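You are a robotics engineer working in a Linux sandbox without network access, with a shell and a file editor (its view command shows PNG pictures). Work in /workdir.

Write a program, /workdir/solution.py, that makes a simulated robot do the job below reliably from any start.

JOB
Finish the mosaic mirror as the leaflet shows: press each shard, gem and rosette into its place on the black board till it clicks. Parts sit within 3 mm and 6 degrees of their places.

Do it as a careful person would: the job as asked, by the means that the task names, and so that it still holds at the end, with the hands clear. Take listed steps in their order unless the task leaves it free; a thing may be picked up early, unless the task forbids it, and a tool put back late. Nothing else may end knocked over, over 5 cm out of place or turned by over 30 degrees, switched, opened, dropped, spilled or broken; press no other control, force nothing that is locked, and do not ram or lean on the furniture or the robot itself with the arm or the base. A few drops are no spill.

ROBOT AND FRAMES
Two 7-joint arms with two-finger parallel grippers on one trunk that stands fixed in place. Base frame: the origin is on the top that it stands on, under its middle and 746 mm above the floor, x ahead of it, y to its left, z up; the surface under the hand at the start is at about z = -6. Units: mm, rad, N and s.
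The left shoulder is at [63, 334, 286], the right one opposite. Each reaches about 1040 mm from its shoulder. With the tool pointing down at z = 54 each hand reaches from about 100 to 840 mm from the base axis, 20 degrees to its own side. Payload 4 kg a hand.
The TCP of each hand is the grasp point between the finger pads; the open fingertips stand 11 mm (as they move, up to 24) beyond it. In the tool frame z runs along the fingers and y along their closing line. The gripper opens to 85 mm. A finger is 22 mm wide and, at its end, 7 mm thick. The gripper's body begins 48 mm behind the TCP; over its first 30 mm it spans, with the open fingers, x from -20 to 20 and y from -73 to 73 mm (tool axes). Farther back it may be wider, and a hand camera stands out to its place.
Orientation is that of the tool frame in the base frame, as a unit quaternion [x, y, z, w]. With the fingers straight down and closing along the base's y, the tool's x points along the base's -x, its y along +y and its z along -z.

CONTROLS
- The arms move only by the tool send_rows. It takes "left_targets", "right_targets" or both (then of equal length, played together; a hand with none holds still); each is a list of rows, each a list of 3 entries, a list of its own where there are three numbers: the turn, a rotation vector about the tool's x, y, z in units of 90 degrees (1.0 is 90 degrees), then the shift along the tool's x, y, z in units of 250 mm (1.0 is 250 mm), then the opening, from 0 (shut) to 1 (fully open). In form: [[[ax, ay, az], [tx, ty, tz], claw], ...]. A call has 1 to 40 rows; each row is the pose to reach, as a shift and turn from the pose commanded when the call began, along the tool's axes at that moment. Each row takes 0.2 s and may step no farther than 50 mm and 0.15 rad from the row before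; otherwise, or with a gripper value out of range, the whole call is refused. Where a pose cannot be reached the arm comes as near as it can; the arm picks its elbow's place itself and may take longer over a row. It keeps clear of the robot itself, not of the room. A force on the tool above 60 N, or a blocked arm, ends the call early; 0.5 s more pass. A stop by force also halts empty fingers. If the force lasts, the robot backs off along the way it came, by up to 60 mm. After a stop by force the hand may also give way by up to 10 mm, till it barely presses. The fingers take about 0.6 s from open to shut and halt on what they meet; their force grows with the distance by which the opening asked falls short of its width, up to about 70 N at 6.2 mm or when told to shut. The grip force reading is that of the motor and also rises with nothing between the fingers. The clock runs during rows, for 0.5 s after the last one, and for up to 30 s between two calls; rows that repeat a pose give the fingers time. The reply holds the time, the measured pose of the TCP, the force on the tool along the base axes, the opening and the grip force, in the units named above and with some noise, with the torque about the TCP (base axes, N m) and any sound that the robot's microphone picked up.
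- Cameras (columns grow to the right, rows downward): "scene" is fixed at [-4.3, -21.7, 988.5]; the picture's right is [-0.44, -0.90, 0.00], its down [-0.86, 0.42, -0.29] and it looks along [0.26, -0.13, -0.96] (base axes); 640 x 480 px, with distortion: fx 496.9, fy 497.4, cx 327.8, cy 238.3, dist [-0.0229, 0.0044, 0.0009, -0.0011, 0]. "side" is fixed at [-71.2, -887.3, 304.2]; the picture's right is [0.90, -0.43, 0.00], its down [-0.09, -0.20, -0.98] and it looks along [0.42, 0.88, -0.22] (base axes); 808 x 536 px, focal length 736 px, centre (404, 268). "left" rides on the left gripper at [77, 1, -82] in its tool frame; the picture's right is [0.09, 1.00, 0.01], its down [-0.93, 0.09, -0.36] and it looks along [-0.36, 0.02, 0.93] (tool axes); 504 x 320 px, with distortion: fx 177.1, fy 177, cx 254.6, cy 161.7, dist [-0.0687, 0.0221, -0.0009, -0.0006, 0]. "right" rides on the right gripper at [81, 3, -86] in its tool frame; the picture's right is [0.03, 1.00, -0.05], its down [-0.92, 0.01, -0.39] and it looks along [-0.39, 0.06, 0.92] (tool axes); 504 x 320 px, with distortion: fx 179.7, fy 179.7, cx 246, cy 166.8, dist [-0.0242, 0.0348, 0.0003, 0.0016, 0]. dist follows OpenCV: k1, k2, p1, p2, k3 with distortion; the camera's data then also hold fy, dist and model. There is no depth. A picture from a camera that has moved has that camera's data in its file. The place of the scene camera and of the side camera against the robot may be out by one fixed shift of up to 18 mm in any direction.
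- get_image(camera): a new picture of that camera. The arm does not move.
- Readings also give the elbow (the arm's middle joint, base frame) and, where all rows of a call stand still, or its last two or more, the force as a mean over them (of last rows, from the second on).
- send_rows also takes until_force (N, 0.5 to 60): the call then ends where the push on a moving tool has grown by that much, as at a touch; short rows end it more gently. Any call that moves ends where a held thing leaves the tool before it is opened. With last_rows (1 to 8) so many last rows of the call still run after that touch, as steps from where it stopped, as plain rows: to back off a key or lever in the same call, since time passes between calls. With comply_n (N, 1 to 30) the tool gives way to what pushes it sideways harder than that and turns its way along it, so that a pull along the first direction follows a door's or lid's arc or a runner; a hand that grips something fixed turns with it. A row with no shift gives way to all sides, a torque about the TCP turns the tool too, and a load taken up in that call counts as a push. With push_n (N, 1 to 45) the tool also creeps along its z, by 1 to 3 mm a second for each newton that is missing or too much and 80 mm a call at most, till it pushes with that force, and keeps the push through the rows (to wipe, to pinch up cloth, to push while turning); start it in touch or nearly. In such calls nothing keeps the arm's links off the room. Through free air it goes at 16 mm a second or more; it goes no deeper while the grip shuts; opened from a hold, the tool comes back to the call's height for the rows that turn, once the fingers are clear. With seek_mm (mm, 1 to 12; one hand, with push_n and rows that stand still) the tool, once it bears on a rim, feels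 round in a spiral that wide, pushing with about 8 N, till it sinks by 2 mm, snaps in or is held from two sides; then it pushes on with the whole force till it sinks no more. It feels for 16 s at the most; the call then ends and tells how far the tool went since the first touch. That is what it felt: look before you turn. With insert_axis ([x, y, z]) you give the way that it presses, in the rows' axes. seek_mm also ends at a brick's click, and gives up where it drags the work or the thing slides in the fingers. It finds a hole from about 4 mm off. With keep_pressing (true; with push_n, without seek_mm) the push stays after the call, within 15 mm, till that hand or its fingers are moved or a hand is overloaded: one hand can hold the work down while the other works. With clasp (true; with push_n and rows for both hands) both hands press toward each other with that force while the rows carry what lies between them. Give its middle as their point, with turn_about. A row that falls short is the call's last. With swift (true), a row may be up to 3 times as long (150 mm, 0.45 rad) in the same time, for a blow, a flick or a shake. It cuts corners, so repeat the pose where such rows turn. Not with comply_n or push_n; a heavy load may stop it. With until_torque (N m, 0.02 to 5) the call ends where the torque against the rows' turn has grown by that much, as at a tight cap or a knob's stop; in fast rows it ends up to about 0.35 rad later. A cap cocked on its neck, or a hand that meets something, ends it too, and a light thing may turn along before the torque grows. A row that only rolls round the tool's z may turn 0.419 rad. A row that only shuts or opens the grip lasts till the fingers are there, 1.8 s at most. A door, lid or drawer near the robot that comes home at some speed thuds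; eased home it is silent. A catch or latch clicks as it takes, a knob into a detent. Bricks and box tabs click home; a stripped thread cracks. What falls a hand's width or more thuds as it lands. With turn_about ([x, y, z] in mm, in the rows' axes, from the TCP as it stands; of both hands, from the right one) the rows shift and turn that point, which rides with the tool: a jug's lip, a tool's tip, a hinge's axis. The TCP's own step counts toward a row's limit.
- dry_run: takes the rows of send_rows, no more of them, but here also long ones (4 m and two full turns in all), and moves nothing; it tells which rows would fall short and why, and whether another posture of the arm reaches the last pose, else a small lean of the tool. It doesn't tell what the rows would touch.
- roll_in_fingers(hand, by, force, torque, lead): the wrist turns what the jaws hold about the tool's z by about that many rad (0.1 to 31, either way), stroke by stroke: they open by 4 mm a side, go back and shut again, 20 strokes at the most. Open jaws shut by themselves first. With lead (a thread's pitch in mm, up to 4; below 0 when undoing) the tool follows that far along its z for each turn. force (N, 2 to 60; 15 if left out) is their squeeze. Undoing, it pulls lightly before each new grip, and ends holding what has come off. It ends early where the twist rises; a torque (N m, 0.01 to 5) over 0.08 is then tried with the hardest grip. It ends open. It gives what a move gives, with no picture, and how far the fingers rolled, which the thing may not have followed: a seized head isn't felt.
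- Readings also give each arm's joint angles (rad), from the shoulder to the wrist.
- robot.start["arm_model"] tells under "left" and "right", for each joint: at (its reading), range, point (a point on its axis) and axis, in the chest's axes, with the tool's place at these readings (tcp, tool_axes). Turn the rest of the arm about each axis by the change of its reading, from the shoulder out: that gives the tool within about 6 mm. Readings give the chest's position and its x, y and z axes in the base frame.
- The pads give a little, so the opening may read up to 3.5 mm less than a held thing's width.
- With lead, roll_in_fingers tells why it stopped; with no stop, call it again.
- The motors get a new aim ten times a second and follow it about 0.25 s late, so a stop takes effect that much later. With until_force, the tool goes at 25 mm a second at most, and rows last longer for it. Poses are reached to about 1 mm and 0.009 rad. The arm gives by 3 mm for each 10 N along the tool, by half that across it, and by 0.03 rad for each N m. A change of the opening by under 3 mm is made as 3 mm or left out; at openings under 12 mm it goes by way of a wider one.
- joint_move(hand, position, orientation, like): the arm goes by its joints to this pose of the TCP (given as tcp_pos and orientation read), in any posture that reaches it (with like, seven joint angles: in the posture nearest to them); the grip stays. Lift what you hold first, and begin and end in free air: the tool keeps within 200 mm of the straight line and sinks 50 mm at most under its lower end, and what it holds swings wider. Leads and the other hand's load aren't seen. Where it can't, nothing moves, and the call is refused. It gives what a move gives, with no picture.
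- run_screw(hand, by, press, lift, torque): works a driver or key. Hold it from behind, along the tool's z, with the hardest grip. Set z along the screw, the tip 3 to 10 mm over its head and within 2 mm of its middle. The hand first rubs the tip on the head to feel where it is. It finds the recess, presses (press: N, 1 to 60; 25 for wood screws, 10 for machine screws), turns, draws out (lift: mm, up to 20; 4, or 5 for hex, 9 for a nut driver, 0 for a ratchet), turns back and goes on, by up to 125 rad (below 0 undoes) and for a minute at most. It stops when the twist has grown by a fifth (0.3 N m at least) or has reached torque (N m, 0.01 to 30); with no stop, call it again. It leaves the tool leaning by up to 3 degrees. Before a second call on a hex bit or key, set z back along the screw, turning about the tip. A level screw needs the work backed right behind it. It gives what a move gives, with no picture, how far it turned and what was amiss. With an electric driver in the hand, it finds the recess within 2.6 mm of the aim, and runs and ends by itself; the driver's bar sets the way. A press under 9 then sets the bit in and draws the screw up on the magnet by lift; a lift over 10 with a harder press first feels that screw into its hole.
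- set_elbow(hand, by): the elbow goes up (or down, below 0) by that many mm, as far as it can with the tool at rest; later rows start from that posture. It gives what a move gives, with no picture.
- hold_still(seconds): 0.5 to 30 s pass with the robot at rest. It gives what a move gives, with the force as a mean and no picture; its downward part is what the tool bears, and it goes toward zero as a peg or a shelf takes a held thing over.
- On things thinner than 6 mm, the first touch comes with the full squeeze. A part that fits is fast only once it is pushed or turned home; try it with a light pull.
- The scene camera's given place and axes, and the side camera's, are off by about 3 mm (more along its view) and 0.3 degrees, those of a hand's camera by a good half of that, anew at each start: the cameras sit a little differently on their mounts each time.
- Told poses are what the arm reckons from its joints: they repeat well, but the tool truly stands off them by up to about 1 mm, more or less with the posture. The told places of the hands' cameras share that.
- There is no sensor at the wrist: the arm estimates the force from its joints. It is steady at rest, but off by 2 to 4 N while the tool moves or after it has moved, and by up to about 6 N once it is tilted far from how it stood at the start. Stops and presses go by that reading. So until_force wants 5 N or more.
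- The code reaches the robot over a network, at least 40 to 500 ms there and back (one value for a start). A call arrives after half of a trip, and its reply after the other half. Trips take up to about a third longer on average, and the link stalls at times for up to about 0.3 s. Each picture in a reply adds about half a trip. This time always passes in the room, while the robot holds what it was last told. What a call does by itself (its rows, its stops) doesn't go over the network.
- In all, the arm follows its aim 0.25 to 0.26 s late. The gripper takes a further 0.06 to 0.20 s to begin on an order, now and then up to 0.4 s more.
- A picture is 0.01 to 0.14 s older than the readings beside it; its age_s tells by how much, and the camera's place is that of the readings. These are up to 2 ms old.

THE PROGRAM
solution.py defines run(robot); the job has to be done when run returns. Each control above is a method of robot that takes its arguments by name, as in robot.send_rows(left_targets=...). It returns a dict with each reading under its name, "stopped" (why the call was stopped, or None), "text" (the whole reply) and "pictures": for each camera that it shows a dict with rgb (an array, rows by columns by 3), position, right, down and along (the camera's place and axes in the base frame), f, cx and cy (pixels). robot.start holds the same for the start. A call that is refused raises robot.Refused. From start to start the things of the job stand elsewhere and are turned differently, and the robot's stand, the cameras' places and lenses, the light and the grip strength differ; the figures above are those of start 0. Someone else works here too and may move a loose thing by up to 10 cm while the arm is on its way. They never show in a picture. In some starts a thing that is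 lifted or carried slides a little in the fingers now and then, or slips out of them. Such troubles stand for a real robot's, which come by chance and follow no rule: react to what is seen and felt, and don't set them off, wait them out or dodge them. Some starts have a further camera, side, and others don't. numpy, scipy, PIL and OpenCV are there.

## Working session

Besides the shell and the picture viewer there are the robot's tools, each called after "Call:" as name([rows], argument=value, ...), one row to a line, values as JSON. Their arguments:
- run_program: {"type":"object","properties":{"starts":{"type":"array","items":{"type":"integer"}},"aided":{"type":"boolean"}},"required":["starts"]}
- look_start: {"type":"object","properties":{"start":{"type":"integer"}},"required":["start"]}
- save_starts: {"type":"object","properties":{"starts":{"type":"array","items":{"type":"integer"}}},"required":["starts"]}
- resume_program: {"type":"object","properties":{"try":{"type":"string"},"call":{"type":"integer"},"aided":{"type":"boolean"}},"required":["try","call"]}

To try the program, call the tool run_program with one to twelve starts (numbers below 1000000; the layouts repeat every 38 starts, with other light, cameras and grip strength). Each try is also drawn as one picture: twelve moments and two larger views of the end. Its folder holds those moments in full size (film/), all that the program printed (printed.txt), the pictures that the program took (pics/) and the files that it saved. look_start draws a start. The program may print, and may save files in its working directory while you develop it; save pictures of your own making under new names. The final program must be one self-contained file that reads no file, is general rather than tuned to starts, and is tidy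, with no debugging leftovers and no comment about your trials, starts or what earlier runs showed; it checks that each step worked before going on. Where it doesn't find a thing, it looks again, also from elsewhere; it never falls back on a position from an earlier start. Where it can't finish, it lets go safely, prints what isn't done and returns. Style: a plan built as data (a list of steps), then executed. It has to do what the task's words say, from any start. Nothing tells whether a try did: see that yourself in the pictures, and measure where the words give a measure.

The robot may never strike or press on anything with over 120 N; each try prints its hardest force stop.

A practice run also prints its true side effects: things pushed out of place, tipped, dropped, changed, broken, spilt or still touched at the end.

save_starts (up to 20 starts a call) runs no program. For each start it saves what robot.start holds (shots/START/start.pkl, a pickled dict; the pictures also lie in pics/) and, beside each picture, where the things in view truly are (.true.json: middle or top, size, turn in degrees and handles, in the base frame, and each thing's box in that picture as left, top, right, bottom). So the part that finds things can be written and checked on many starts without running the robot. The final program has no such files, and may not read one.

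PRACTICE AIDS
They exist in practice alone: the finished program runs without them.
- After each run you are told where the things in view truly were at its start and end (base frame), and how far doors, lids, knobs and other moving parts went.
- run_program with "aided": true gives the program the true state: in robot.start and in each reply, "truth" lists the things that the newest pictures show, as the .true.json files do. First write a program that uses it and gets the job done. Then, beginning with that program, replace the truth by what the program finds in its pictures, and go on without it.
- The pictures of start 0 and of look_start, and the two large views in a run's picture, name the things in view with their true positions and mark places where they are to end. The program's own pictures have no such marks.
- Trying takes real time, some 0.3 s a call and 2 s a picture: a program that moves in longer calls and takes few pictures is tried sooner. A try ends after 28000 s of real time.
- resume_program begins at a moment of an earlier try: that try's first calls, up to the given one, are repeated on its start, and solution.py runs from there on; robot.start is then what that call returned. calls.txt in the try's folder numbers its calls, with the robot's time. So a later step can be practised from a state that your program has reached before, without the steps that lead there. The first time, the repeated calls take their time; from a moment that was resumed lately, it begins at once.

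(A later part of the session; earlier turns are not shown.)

View /workdir/v/g0.png

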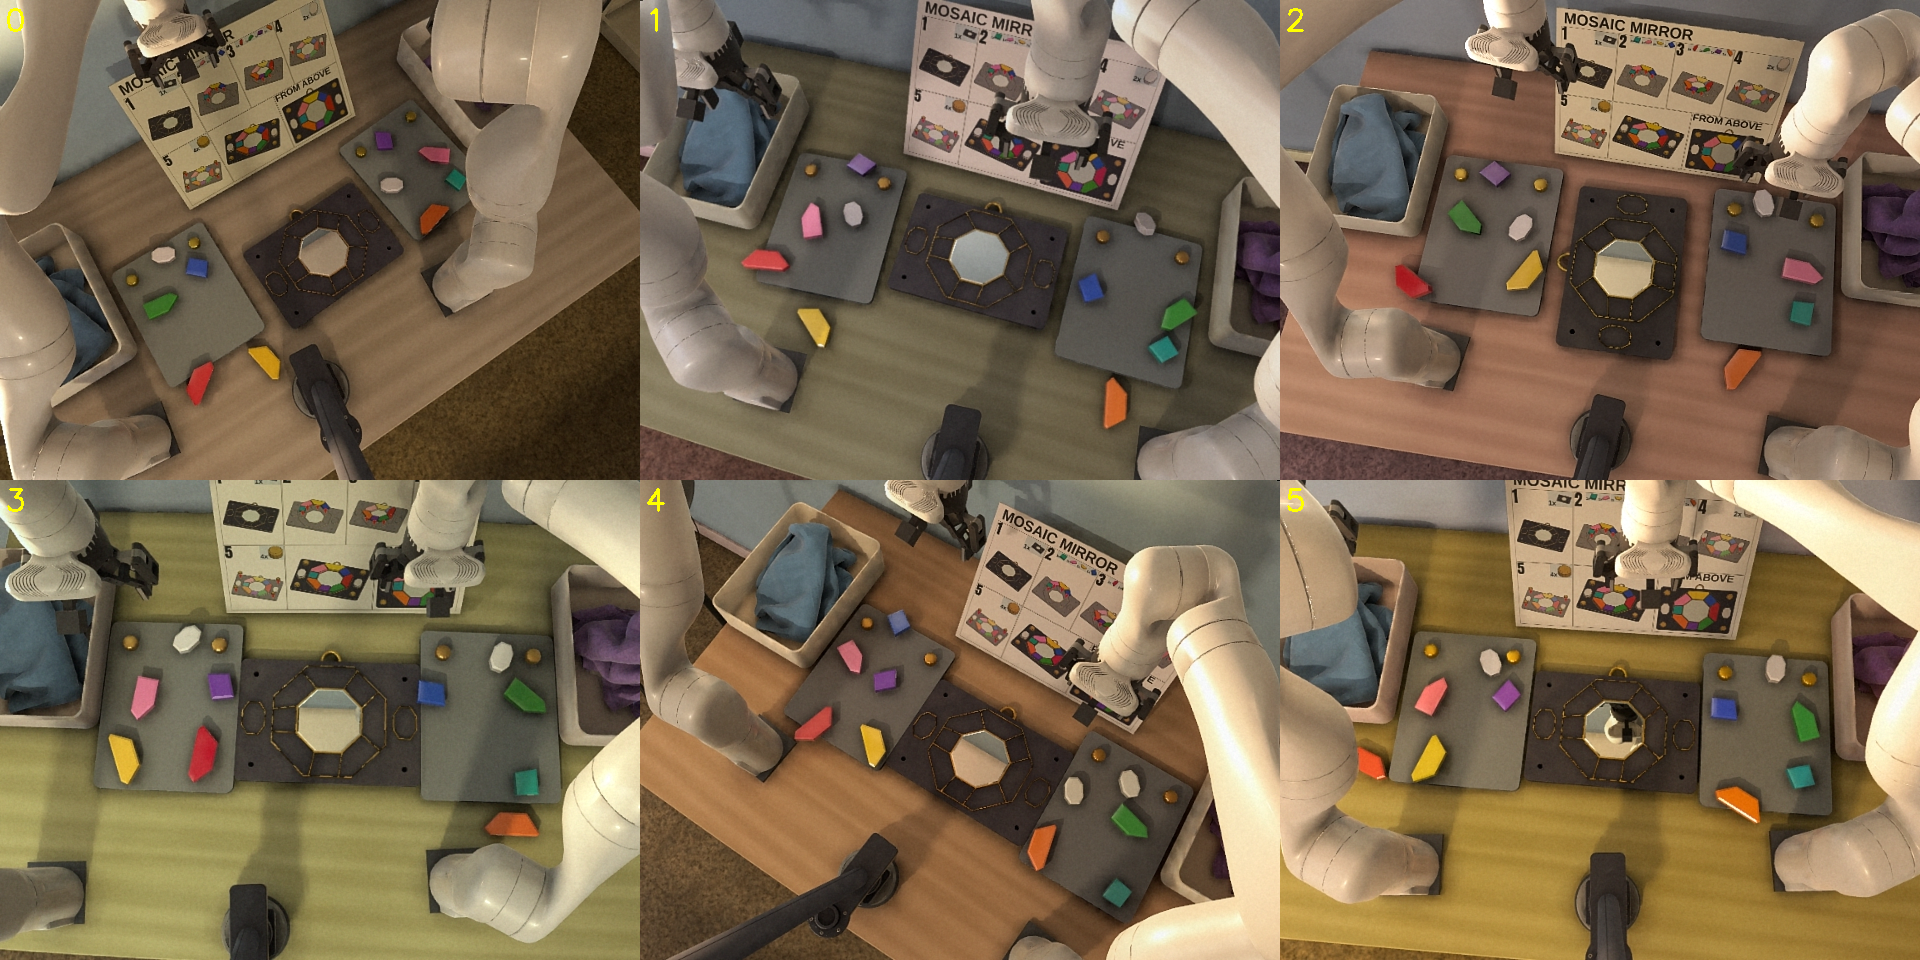

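View /workdir/v/g1.png

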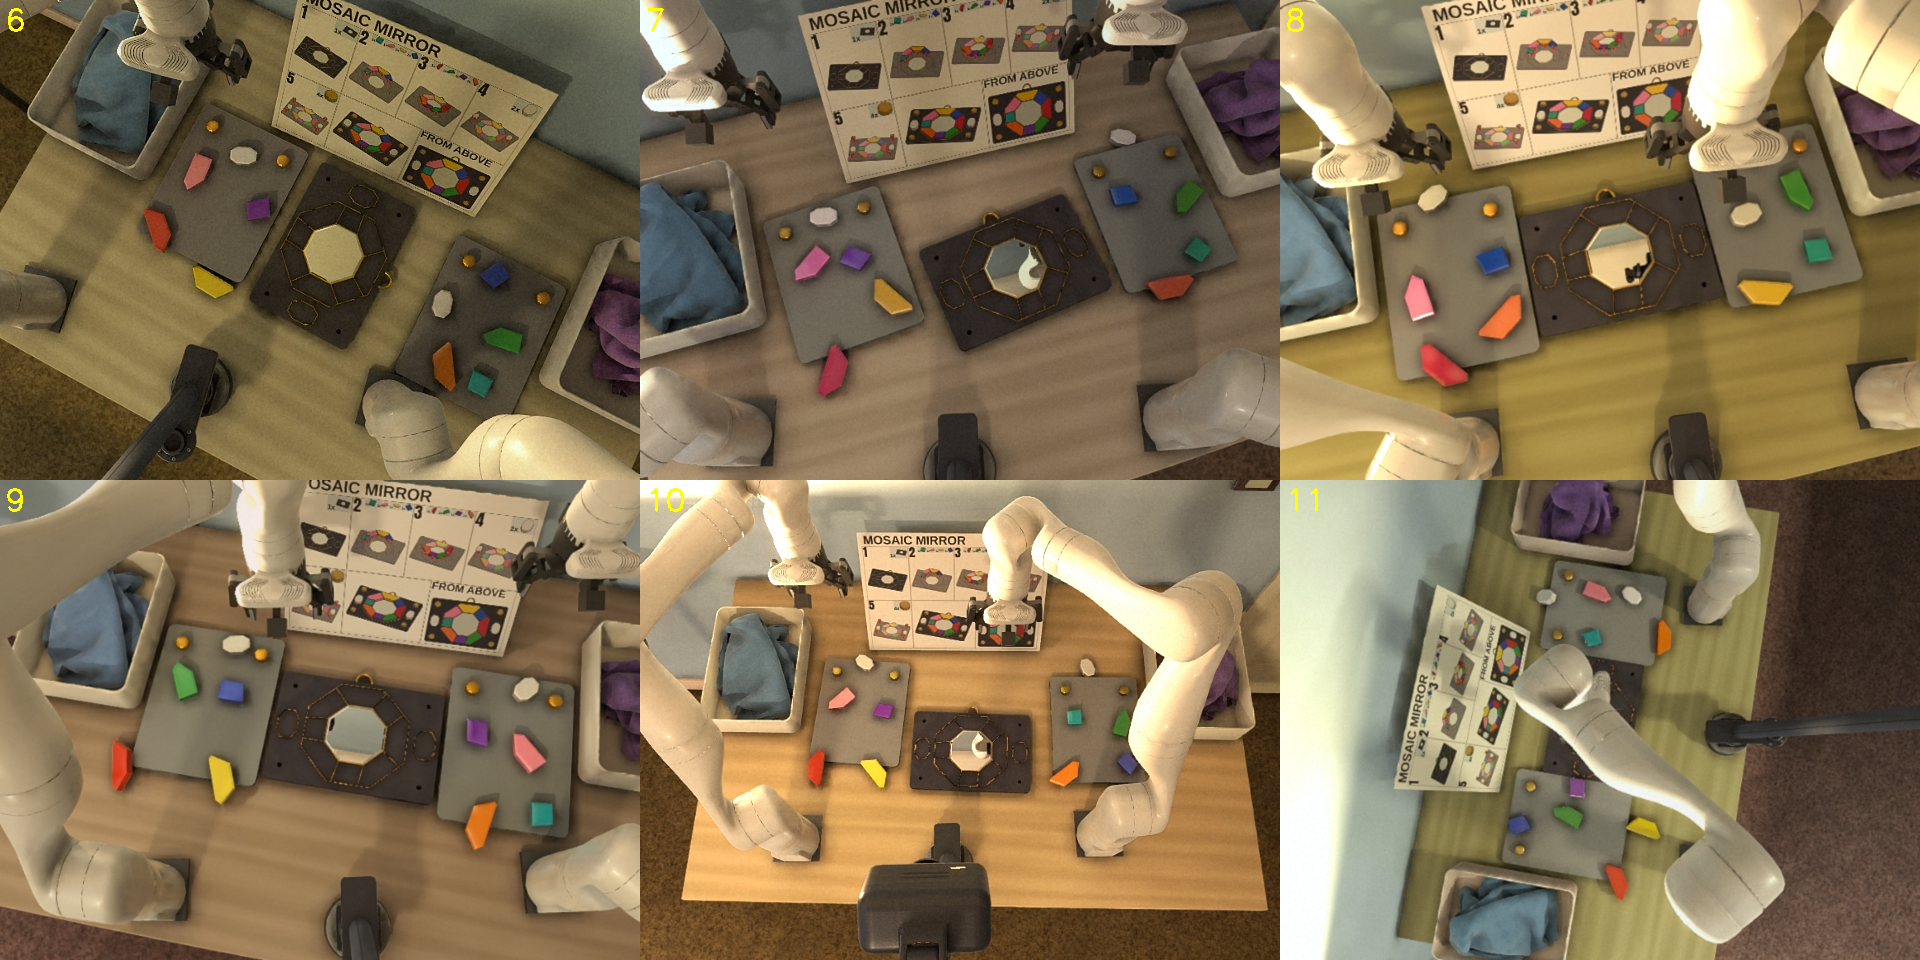

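```bash
cd /workdir && cat > tr.py <<'E'
import glob,json,pickle
def truth(s):
    T={}
    for f in glob.glob(f'shots/{s}/pics/*.true.json'):
        for t in json.load(open(f))['things']:
            T[(t['name'],tuple(t.get('centre',t.get('top',[]))))]=t
    return list(T.values())
def start(s): return pickle.load(open(f'shots/{s}/start.pkl','rb'))
E
python3 -c "
from tr import *
for s in range(40):
    T=truth(s)
    b=[t for t in T if 'board' in t['name']][0]
    l=([t for t in T if 'leaflet' in t['name']]+[{}])[0]
    print(s,len(T),len(glob.glob(f'shots/{s}/pics/*.true.json')),b['centre'],b['size'],b['yaw'],b['foot_top_z'],l.get('centre'),l.get('yaw'),[(t['name'],t['tilt']) for t in T if t['tilt']>0])
print(set(t['name'] for s in range(40) for t in truth(s)))
"

```

```text
0 16 4 [249.0, -120.0, 3.0] [278.0, 210.0, 18.0] -81.0 [-6.0, 12.0] [568.0, -108.0, 127.0] -84.0 [('red shard', 13)]Traceback (most recent call last):
  File "<string>", line 7, in <module>
    print(s,len(T),len(glob.glob(f'shots/{s}/pics/*.true.json')),b['centre'],b['size'],b['yaw'],b['foot_top_z'],l.get('centre'),l.get('yaw'),[(t['name'],t['tilt']) for t in T if t['tilt']>0])
                                                                                                                                                                                  ~^^^^^^^^
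KeyError: 'tilt'
```

View /workdir/v/g2.png

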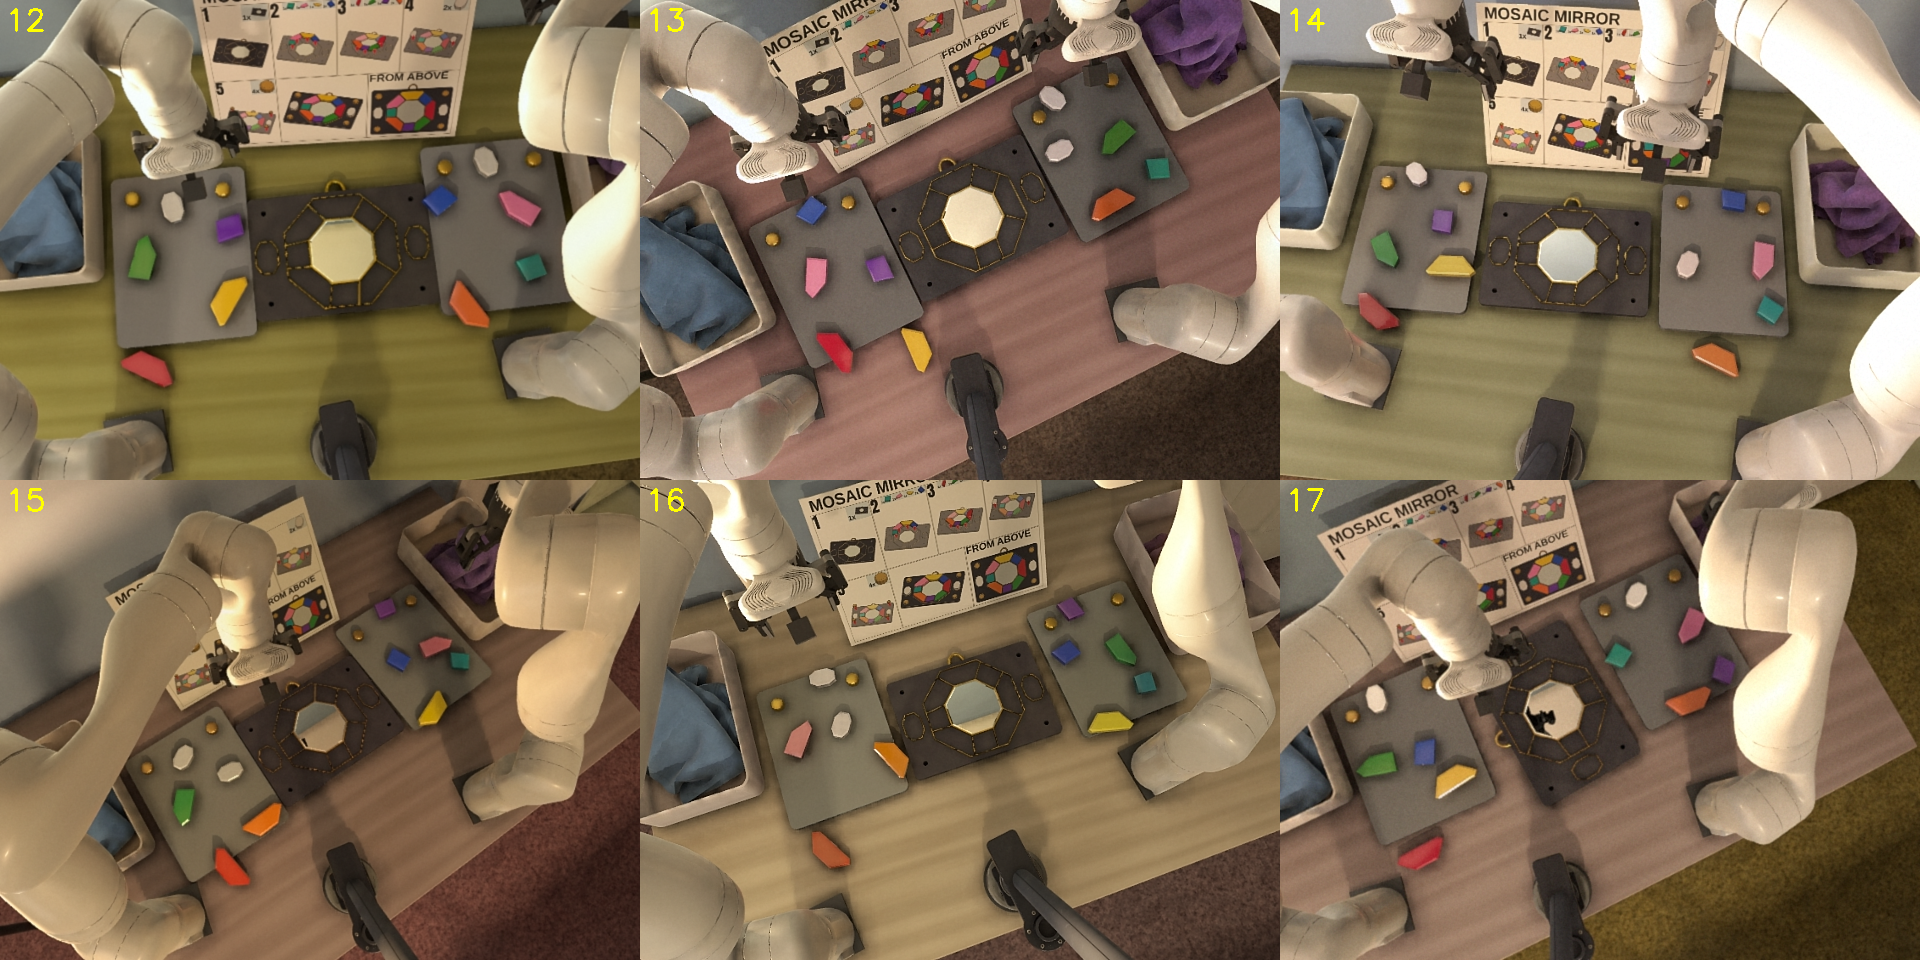

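View /workdir/v/g3.png

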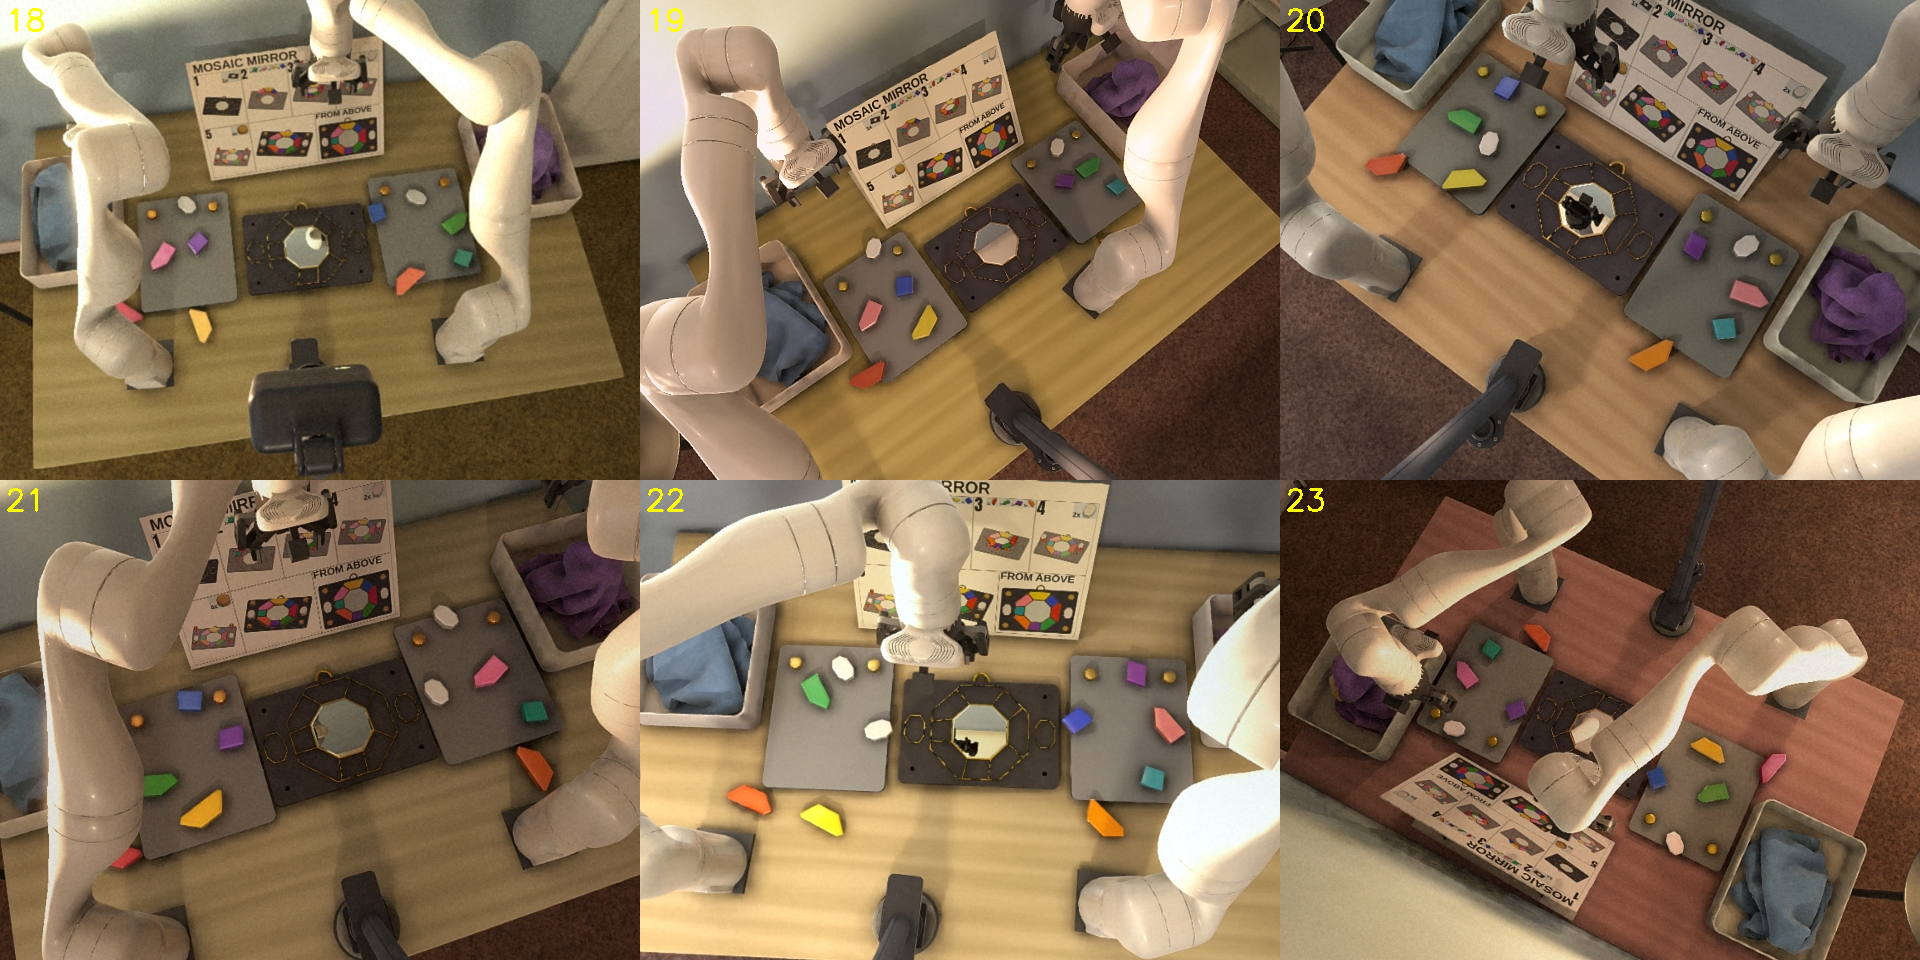

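View /workdir/v/g4.png

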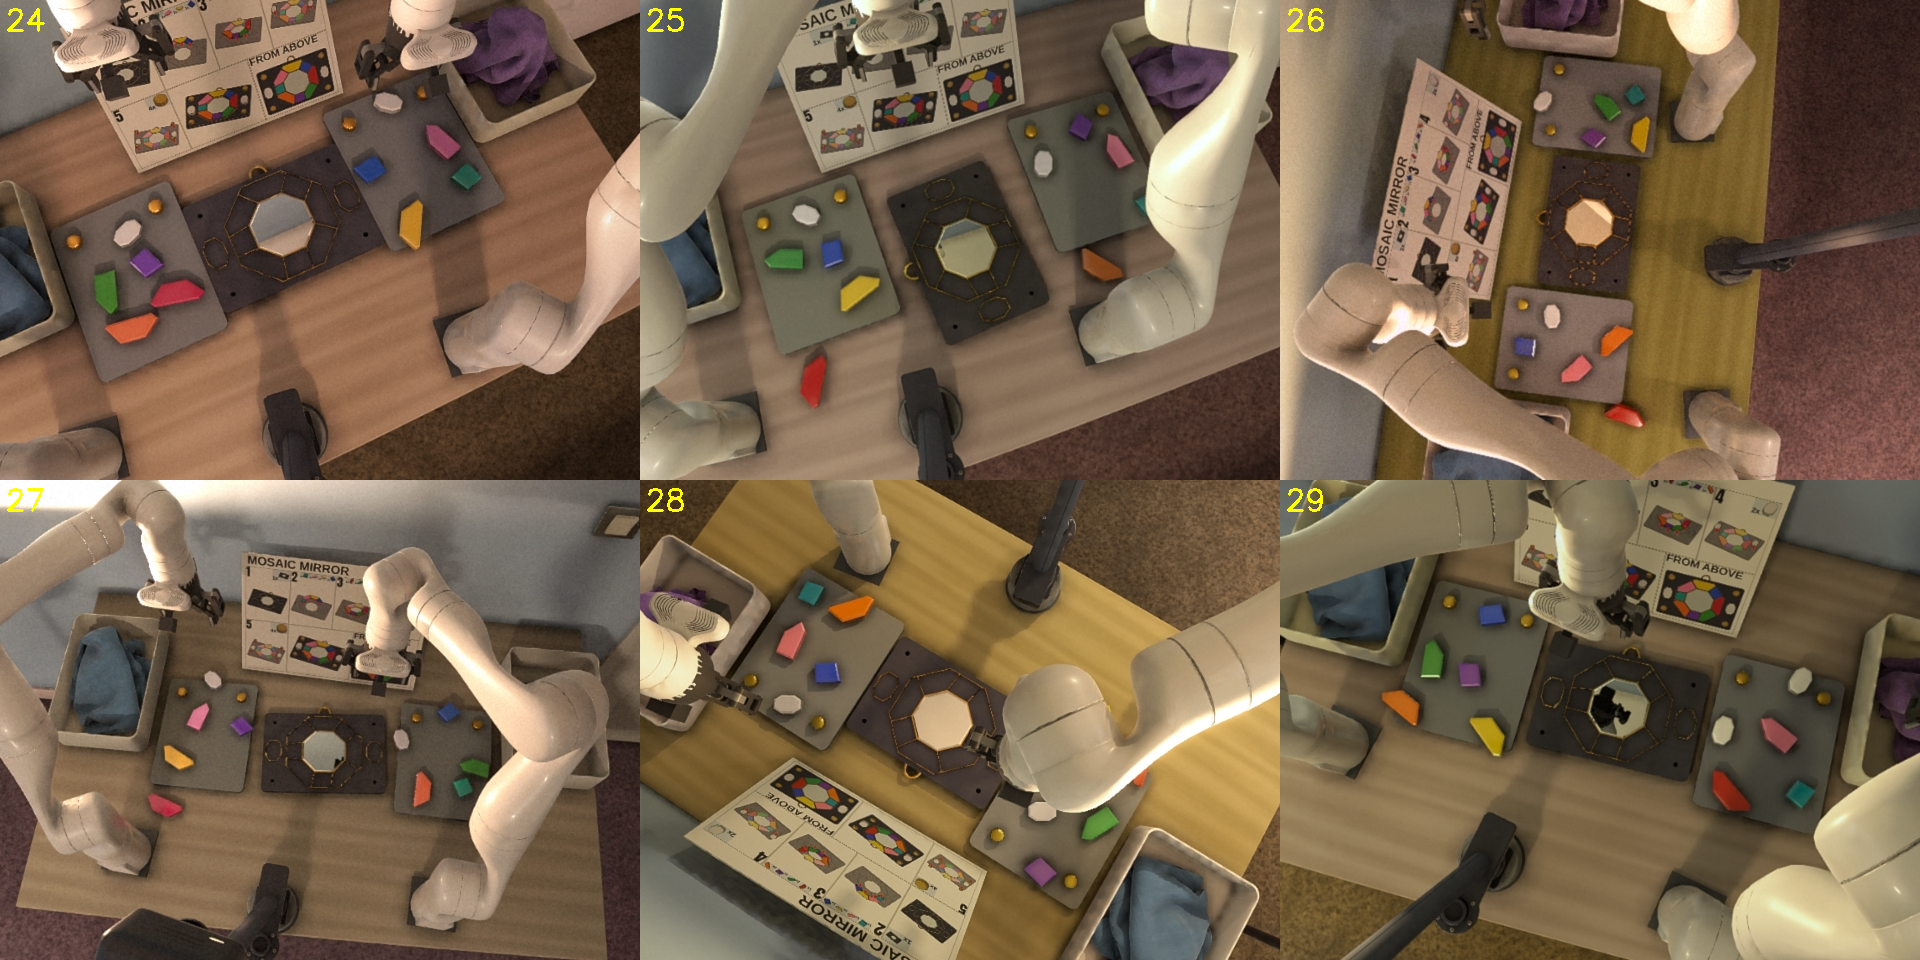

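View /workdir/v/g5.png

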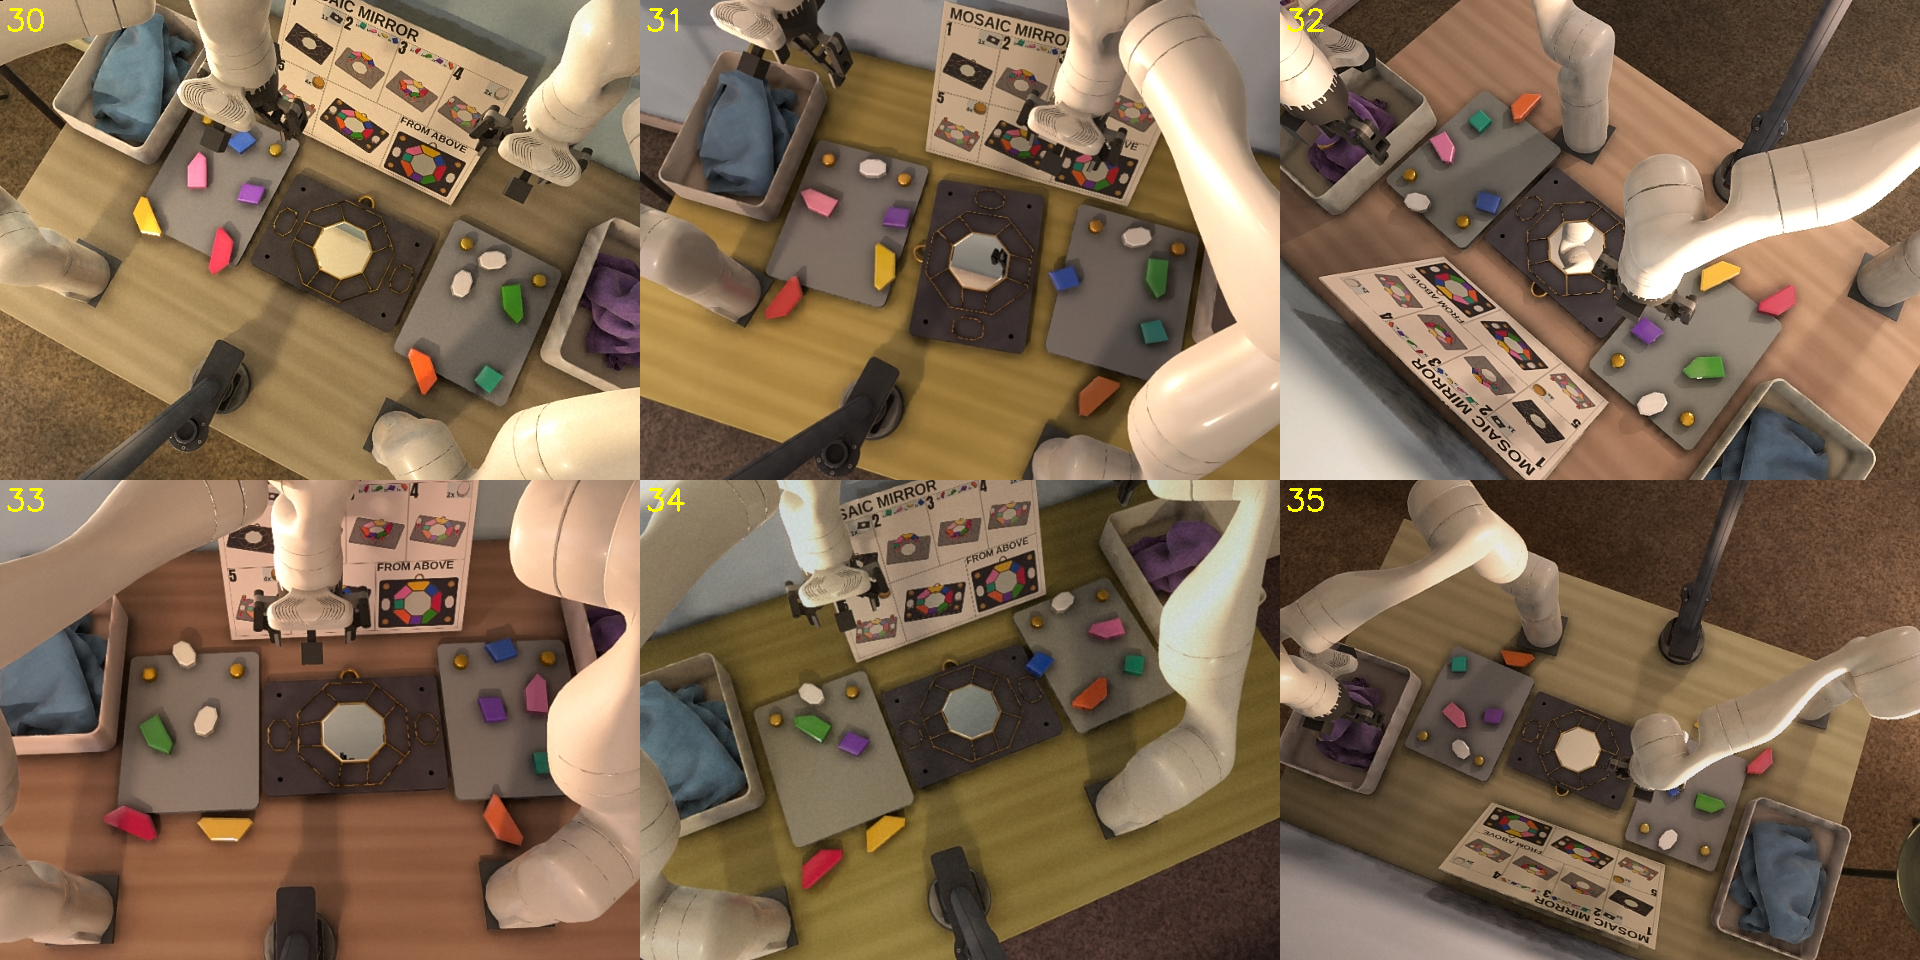

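```bash
cd /workdir && python3 -c "
from tr import *
for s in range(40):
    T=truth(s)
    b=[t for t in T if 'board' in t['name']][0]
    l=([t for t in T if 'leaflet' in t['name']]+[{}])[0]
    print(s,len(T),len(glob.glob(f'shots/{s}/pics/*.true.json')),b['centre'],b['size'],b['yaw'],b['foot_top_z'],l.get('centre'),l.get('yaw'),[(t['name'],t['tilt']) for t in T if t.get('tilt',0)>0])
print(set(t['name'] for s in range(40) for t in truth(s)))
for t in truth(1): print(t)
"

```

```text
0 16 4 [249.0, -120.0, 3.0] [278.0, 210.0, 18.0] -81.0 [-6.0, 12.0] [568.0, -108.0, 127.0] -84.0 [('red shard', 13)]
1 16 4 [354.0, 30.0, 8.0] [283.0, 214.0, 18.0] -94.0 [-1.0, 17.0] None None [('white gem', 22)]
2 16 4 [309.0, 47.0, 4.0] [317.0, 240.0, 20.0] 7.0 [-6.0, 14.0] None None [('red shard', 18)]
3 16 4 [347.0, -131.0, 9.0] [312.0, 236.0, 20.0] -94.0 [-1.0, 19.0] [630.0, -168.0, 132.0] -92.0 [('blue shard', 3)]
4 16 4 [316.0, -32.0, 3.0] [310.0, 234.0, 20.0] -85.0 [-7.0, 12.0] [609.0, -32.0, 126.0] -85.0 []
5 16 4 [308.0, -16.0, 0.0] [304.0, 230.0, 19.0] -95.0 [-9.0, 10.0] [588.0, -48.0, 123.0] -94.0 []
6 16 4 [292.0, -173.0, 2.0] [292.0, 221.0, 18.0] 168.0 [-7.0, 12.0] None None []
7 16 4 [322.0, -98.0, 4.0] [271.0, 205.0, 17.0] -69.0 [-4.0, 13.0] None None [('orange shard', 27), ('red shard', 14)]
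8 16 4 [346.0, 62.0, 8.0] [305.0, 231.0, 19.0] -84.0 [-2.0, 17.0] None None []
9 16 4 [337.0, -9.0, 0.0] [300.0, 227.0, 19.0] -101.0 [-10.0, 9.0] None None [('red shard', 28)]
10 16 4 [266.0, -55.0, 5.0] [273.0, 206.0, 17.0] -93.0 [-3.0, 14.0] [613.0, -22.0, 129.0] -91.0 [('yellow shard', 14), ('red shard', 11)]
11 16 4 [351.0, -31.0, 2.0] [312.0, 236.0, 20.0] -98.0 [-7.0, 12.0] None None [('yellow shard', 12), ('orange shard', 24), ('white gem', 29)]
12 16 4 [326.0, -67.0, 1.0] [312.0, 236.0, 20.0] -96.0 [-9.0, 11.0] None None [('blue shard', 2)]
13 16 4 [318.0, -72.0, 6.0] [306.0, 231.0, 19.0] -78.0 [-4.0, 15.0] [595.0, -28.0, 129.0] -76.0 []
14 16 4 [342.0, 45.0, 5.0] [289.0, 219.0, 18.0] -83.0 [-4.0, 14.0] None None [('red shard', 19)]
15 16 4 [333.0, -61.0, 6.0] [308.0, 233.0, 19.0] -78.0 [-4.0, 15.0] [607.0, 19.0, 129.0] -79.0 [('red shard', 12)]
16 16 4 [324.0, -79.0, 3.0] [292.0, 221.0, 18.0] -97.0 [-6.0, 12.0] [605.0, -140.0, 126.0] -98.0 []
17 16 4 [329.0, -72.0, 5.0] [313.0, 236.0, 20.0] 13.0 [-5.0, 15.0] None None []
18 16 4 [309.0, -22.0, 8.0] [280.0, 211.0, 18.0] -88.0 [-1.0, 16.0] [601.0, -11.0, 131.0] -85.0 []
19 16 4 [308.0, -253.0, 8.0] [292.0, 221.0, 18.0] -100.0 [-1.0, 17.0] None None [('red shard', 12)]
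20 16 4 [364.0, 43.0, 6.0] [304.0, 230.0, 19.0] -96.0 [-3.0, 16.0] [632.0, -10.0, 129.0] -95.0 [('orange shard', 11), ('red shard', 13)]
21 16 4 [348.0, -55.0, 6.0] [305.0, 231.0, 19.0] -88.0 [-3.0, 16.0] [629.0, -23.0, 129.0] -90.0 []
22 16 4 [348.0, -89.0, -1.0] [286.0, 216.0, 18.0] -86.0 [-10.0, 8.0] [626.0, -44.0, 123.0] -87.0 [('orange shard', 11)]
23 16 4 [355.0, -56.0, 9.0] [295.0, 223.0, 19.0] -92.0 [0.0, 18.0] [628.0, -131.0, 132.0] -96.0 [('red shard', 22)]
24 16 4 [364.0, -77.0, 6.0] [311.0, 235.0, 20.0] -82.0 [-4.0, 16.0] None None []
25 16 4 [266.0, -123.0, 4.0] [294.0, 222.0, 18.0] 9.0 [-5.0, 13.0] [601.0, -104.0, 127.0] -84.0 []
26 16 4 [321.0, -98.0, 3.0] [295.0, 223.0, 19.0] -99.0 [-6.0, 12.0] [594.0, -153.0, 126.0] -100.0 [('red shard', 23)]
27 16 4 [369.0, -46.0, 0.0] [281.0, 212.0, 18.0] -81.0 [-9.0, 9.0] [643.0, -20.0, 124.0] -88.0 []
28 16 4 [329.0, -63.0, 9.0] [304.0, 230.0, 19.0] -99.0 [-1.0, 18.0] None None [('yellow shard', 11)]
29 16 4 [337.0, -79.0, 5.0] [289.0, 218.0, 18.0] -78.0 [-4.0, 14.0] None None []
30 16 4 [333.0, -90.0, 9.0] [298.0, 225.0, 19.0] -90.0 [0.0, 18.0] None None [('orange shard', 17)]
31 16 4 [317.0, -38.0, 3.0] [312.0, 236.0, 20.0] 17.0 [-7.0, 13.0] [616.0, -36.0, 126.0] -80.0 [('red shard', 14)]
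32 16 4 [302.0, -217.0, 8.0] [305.0, 231.0, 19.0] -101.0 [-2.0, 18.0] None None [('orange shard', 11), ('red shard', 10)]
33 16 4 [346.0, -96.0, 2.0] [301.0, 227.0, 19.0] -90.0 [-7.0, 12.0] [625.0, -94.0, 125.0] -90.0 [('orange shard', 12), ('red shard', 17)]
34 16 4 [328.0, -129.0, 1.0] [300.0, 226.0, 19.0] -86.0 [-8.0, 11.0] [604.0, -150.0, 124.0] -86.0 [('blue shard', 3)]
35 16 4 [332.0, -168.0, 3.0] [283.0, 214.0, 18.0] -96.0 [-6.0, 11.0] None None [('red shard', 13)]
36 16 4 [321.0, -11.0, 4.0] [274.0, 207.0, 17.0] -97.0 [-4.0, 13.0] None None [('yellow shard', 10)]
37 16 4 [309.0, 15.0, 0.0] [287.0, 217.0, 18.0] -98.0 [-9.0, 9.0] [588.0, 21.0, 123.0] -93.0 [('yellow shard', 25), ('red shard', 11), ('white gem', 18)]
38 16 4 [249.0, -120.0, 3.0] [278.0, 210.0, 18.0] -81.0 [-6.0, 12.0] None None [('red shard', 12)]
39 16 4 [354.0, 30.0, 8.0] [283.0, 214.0, 18.0] -94.0 [-1.0, 17.0] [607.0, 0.0, 132.0] -95.0 [('white gem', 17)]
{'yellow shard', 'second shard tray', 'first shard tray', 'orange shard', 'purple t-shirt', 'pink shard', 'black mirror board', 'blue shard', 'white gem', 'red shard', 'mirror leaflet', 'purple shard', 'gold rosette', 'green shard', 'blue shorts', 'teal shard'}
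{'name': 'black mirror board', 'centre': [354.0, 30.0, 8.0], 'size': [283.0, 214.0, 18.0], 'yaw': -94.0, 'tilt': 0, 'foot_top_z': [-1.0, 17.0], 'box': [-18, 12, 158, 144]}
{'name': 'blue shard', 'centre': [324.0, -170.0, 18.0], 'size': [50.0, 55.0, 15.0], 'yaw': -108.0, 'tilt': 0, 'foot_top_z': [11.0, 26.0]}
{'name': 'yellow shard', 'centre': [166.0, 279.0, 7.0], 'size': [83.0, 33.0, 15.0], 'yaw': 47.0, 'tilt': 0, 'foot_top_z': [-1.0, 14.0]}
{'name': 'pink shard', 'centre': [343.0, 338.0, 18.0], 'size': [62.0, 57.0, 15.0], 'yaw': 159.0, 'tilt': 0, 'foot_top_z': [11.0, 26.0], 'box': [213, 78, 238, 117]}
{'name': 'teal shard', 'centre': [241.0, -302.0, 18.0], 'size': [33.0, 38.0, 15.0], 'yaw': 39.0, 'tilt': 0, 'foot_top_z': [11.0, 26.0]}
{'name': 'orange shard', 'centre': [137.0, -230.0, 7.0], 'size': [62.0, 63.0, 15.0], 'yaw': -131.0, 'tilt': 0, 'foot_top_z': [-1.0, 14.0]}
{'name': 'purple shard', 'centre': [479.0, 285.0, 18.0], 'size': [45.0, 33.0, 15.0], 'yaw': 67.0, 'tilt': 0, 'foot_top_z': [11.0, 26.0], 'box': [193, 148, 218, 168]}
{'name': 'green shard', 'centre': [309.0, -325.0, 18.0], 'size': [58.0, 62.0, 15.0], 'yaw': -93.0, 'tilt': 0, 'foot_top_z': [11.0, 26.0]}
{'name': 'red shard', 'centre': [258.0, 399.0, 18.0], 'size': [33.0, 87.0, 15.0], 'yaw': -174.0, 'tilt': 0, 'foot_top_z': [11.0, 26.0], 'box': [233, 32, 284, 59]}
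{'name': 'white gem', 'centre': [376.0, 271.0, 18.0], 'size': [31.0, 47.0, 15.0], 'yaw': 120.0, 'tilt': 0, 'foot_top_z': [11.0, 26.0], 'box': [183, 99, 205, 124]}
{'name': 'white gem', 'centre': [470.0, -251.0, 15.0], 'size': [31.0, 47.0, 15.0], 'yaw': -72.0, 'tilt': 22, 'foot_top_z': [-2.0, 32.0]}
{'name': 'gold rosette', 'centre': [450.0, 378.0, 14.0], 'size': [24.0, 24.0, 22.0], 'yaw': 42.0, 'tilt': 0, 'foot_top_z': [3.0, 25.0], 'box': [241, 142, 252, 154]}
{'name': 'gold rosette', 'centre': [427.0, -178.0, 14.0], 'size': [24.0, 24.0, 22.0], 'yaw': 92.0, 'tilt': 0, 'foot_top_z': [3.0, 25.0], 'box': [-6, 123, 0, 131]}
{'name': 'gold rosette', 'centre': [451.0, 233.0, 14.0], 'size': [24.0, 24.0, 22.0], 'yaw': -91.0, 'tilt': 0, 'foot_top_z': [3.0, 25.0], 'box': [176, 140, 188, 152]}
{'name': 'gold rosette', 'centre': [416.0, -322.0, 14.0], 'size': [24.0, 24.0, 22.0], 'yaw': -61.0, 'tilt': 0, 'foot_top_z': [3.0, 25.0]}
{'name': 'blue shorts', 'centre': [485.0, 548.0, 37.0], 'corners': [[338.0, 592.0, 5.0], [358.0, 472.0, 6.0], [588.0, 488.0, 4.0], [564.0, 637.0, 38.0]], 'top_z': 119.0, 'own_corners': [[498.0, 592.0, 5.0], [368.0, 590.0, 5.0], [364.0, 485.0, 9.0], [511.0, 453.0, 6.0]], 'lies_open': 0.18, 'neck': [409.0, 531.0, 5.0], 'box': [275, 99, 366, 218]}
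```

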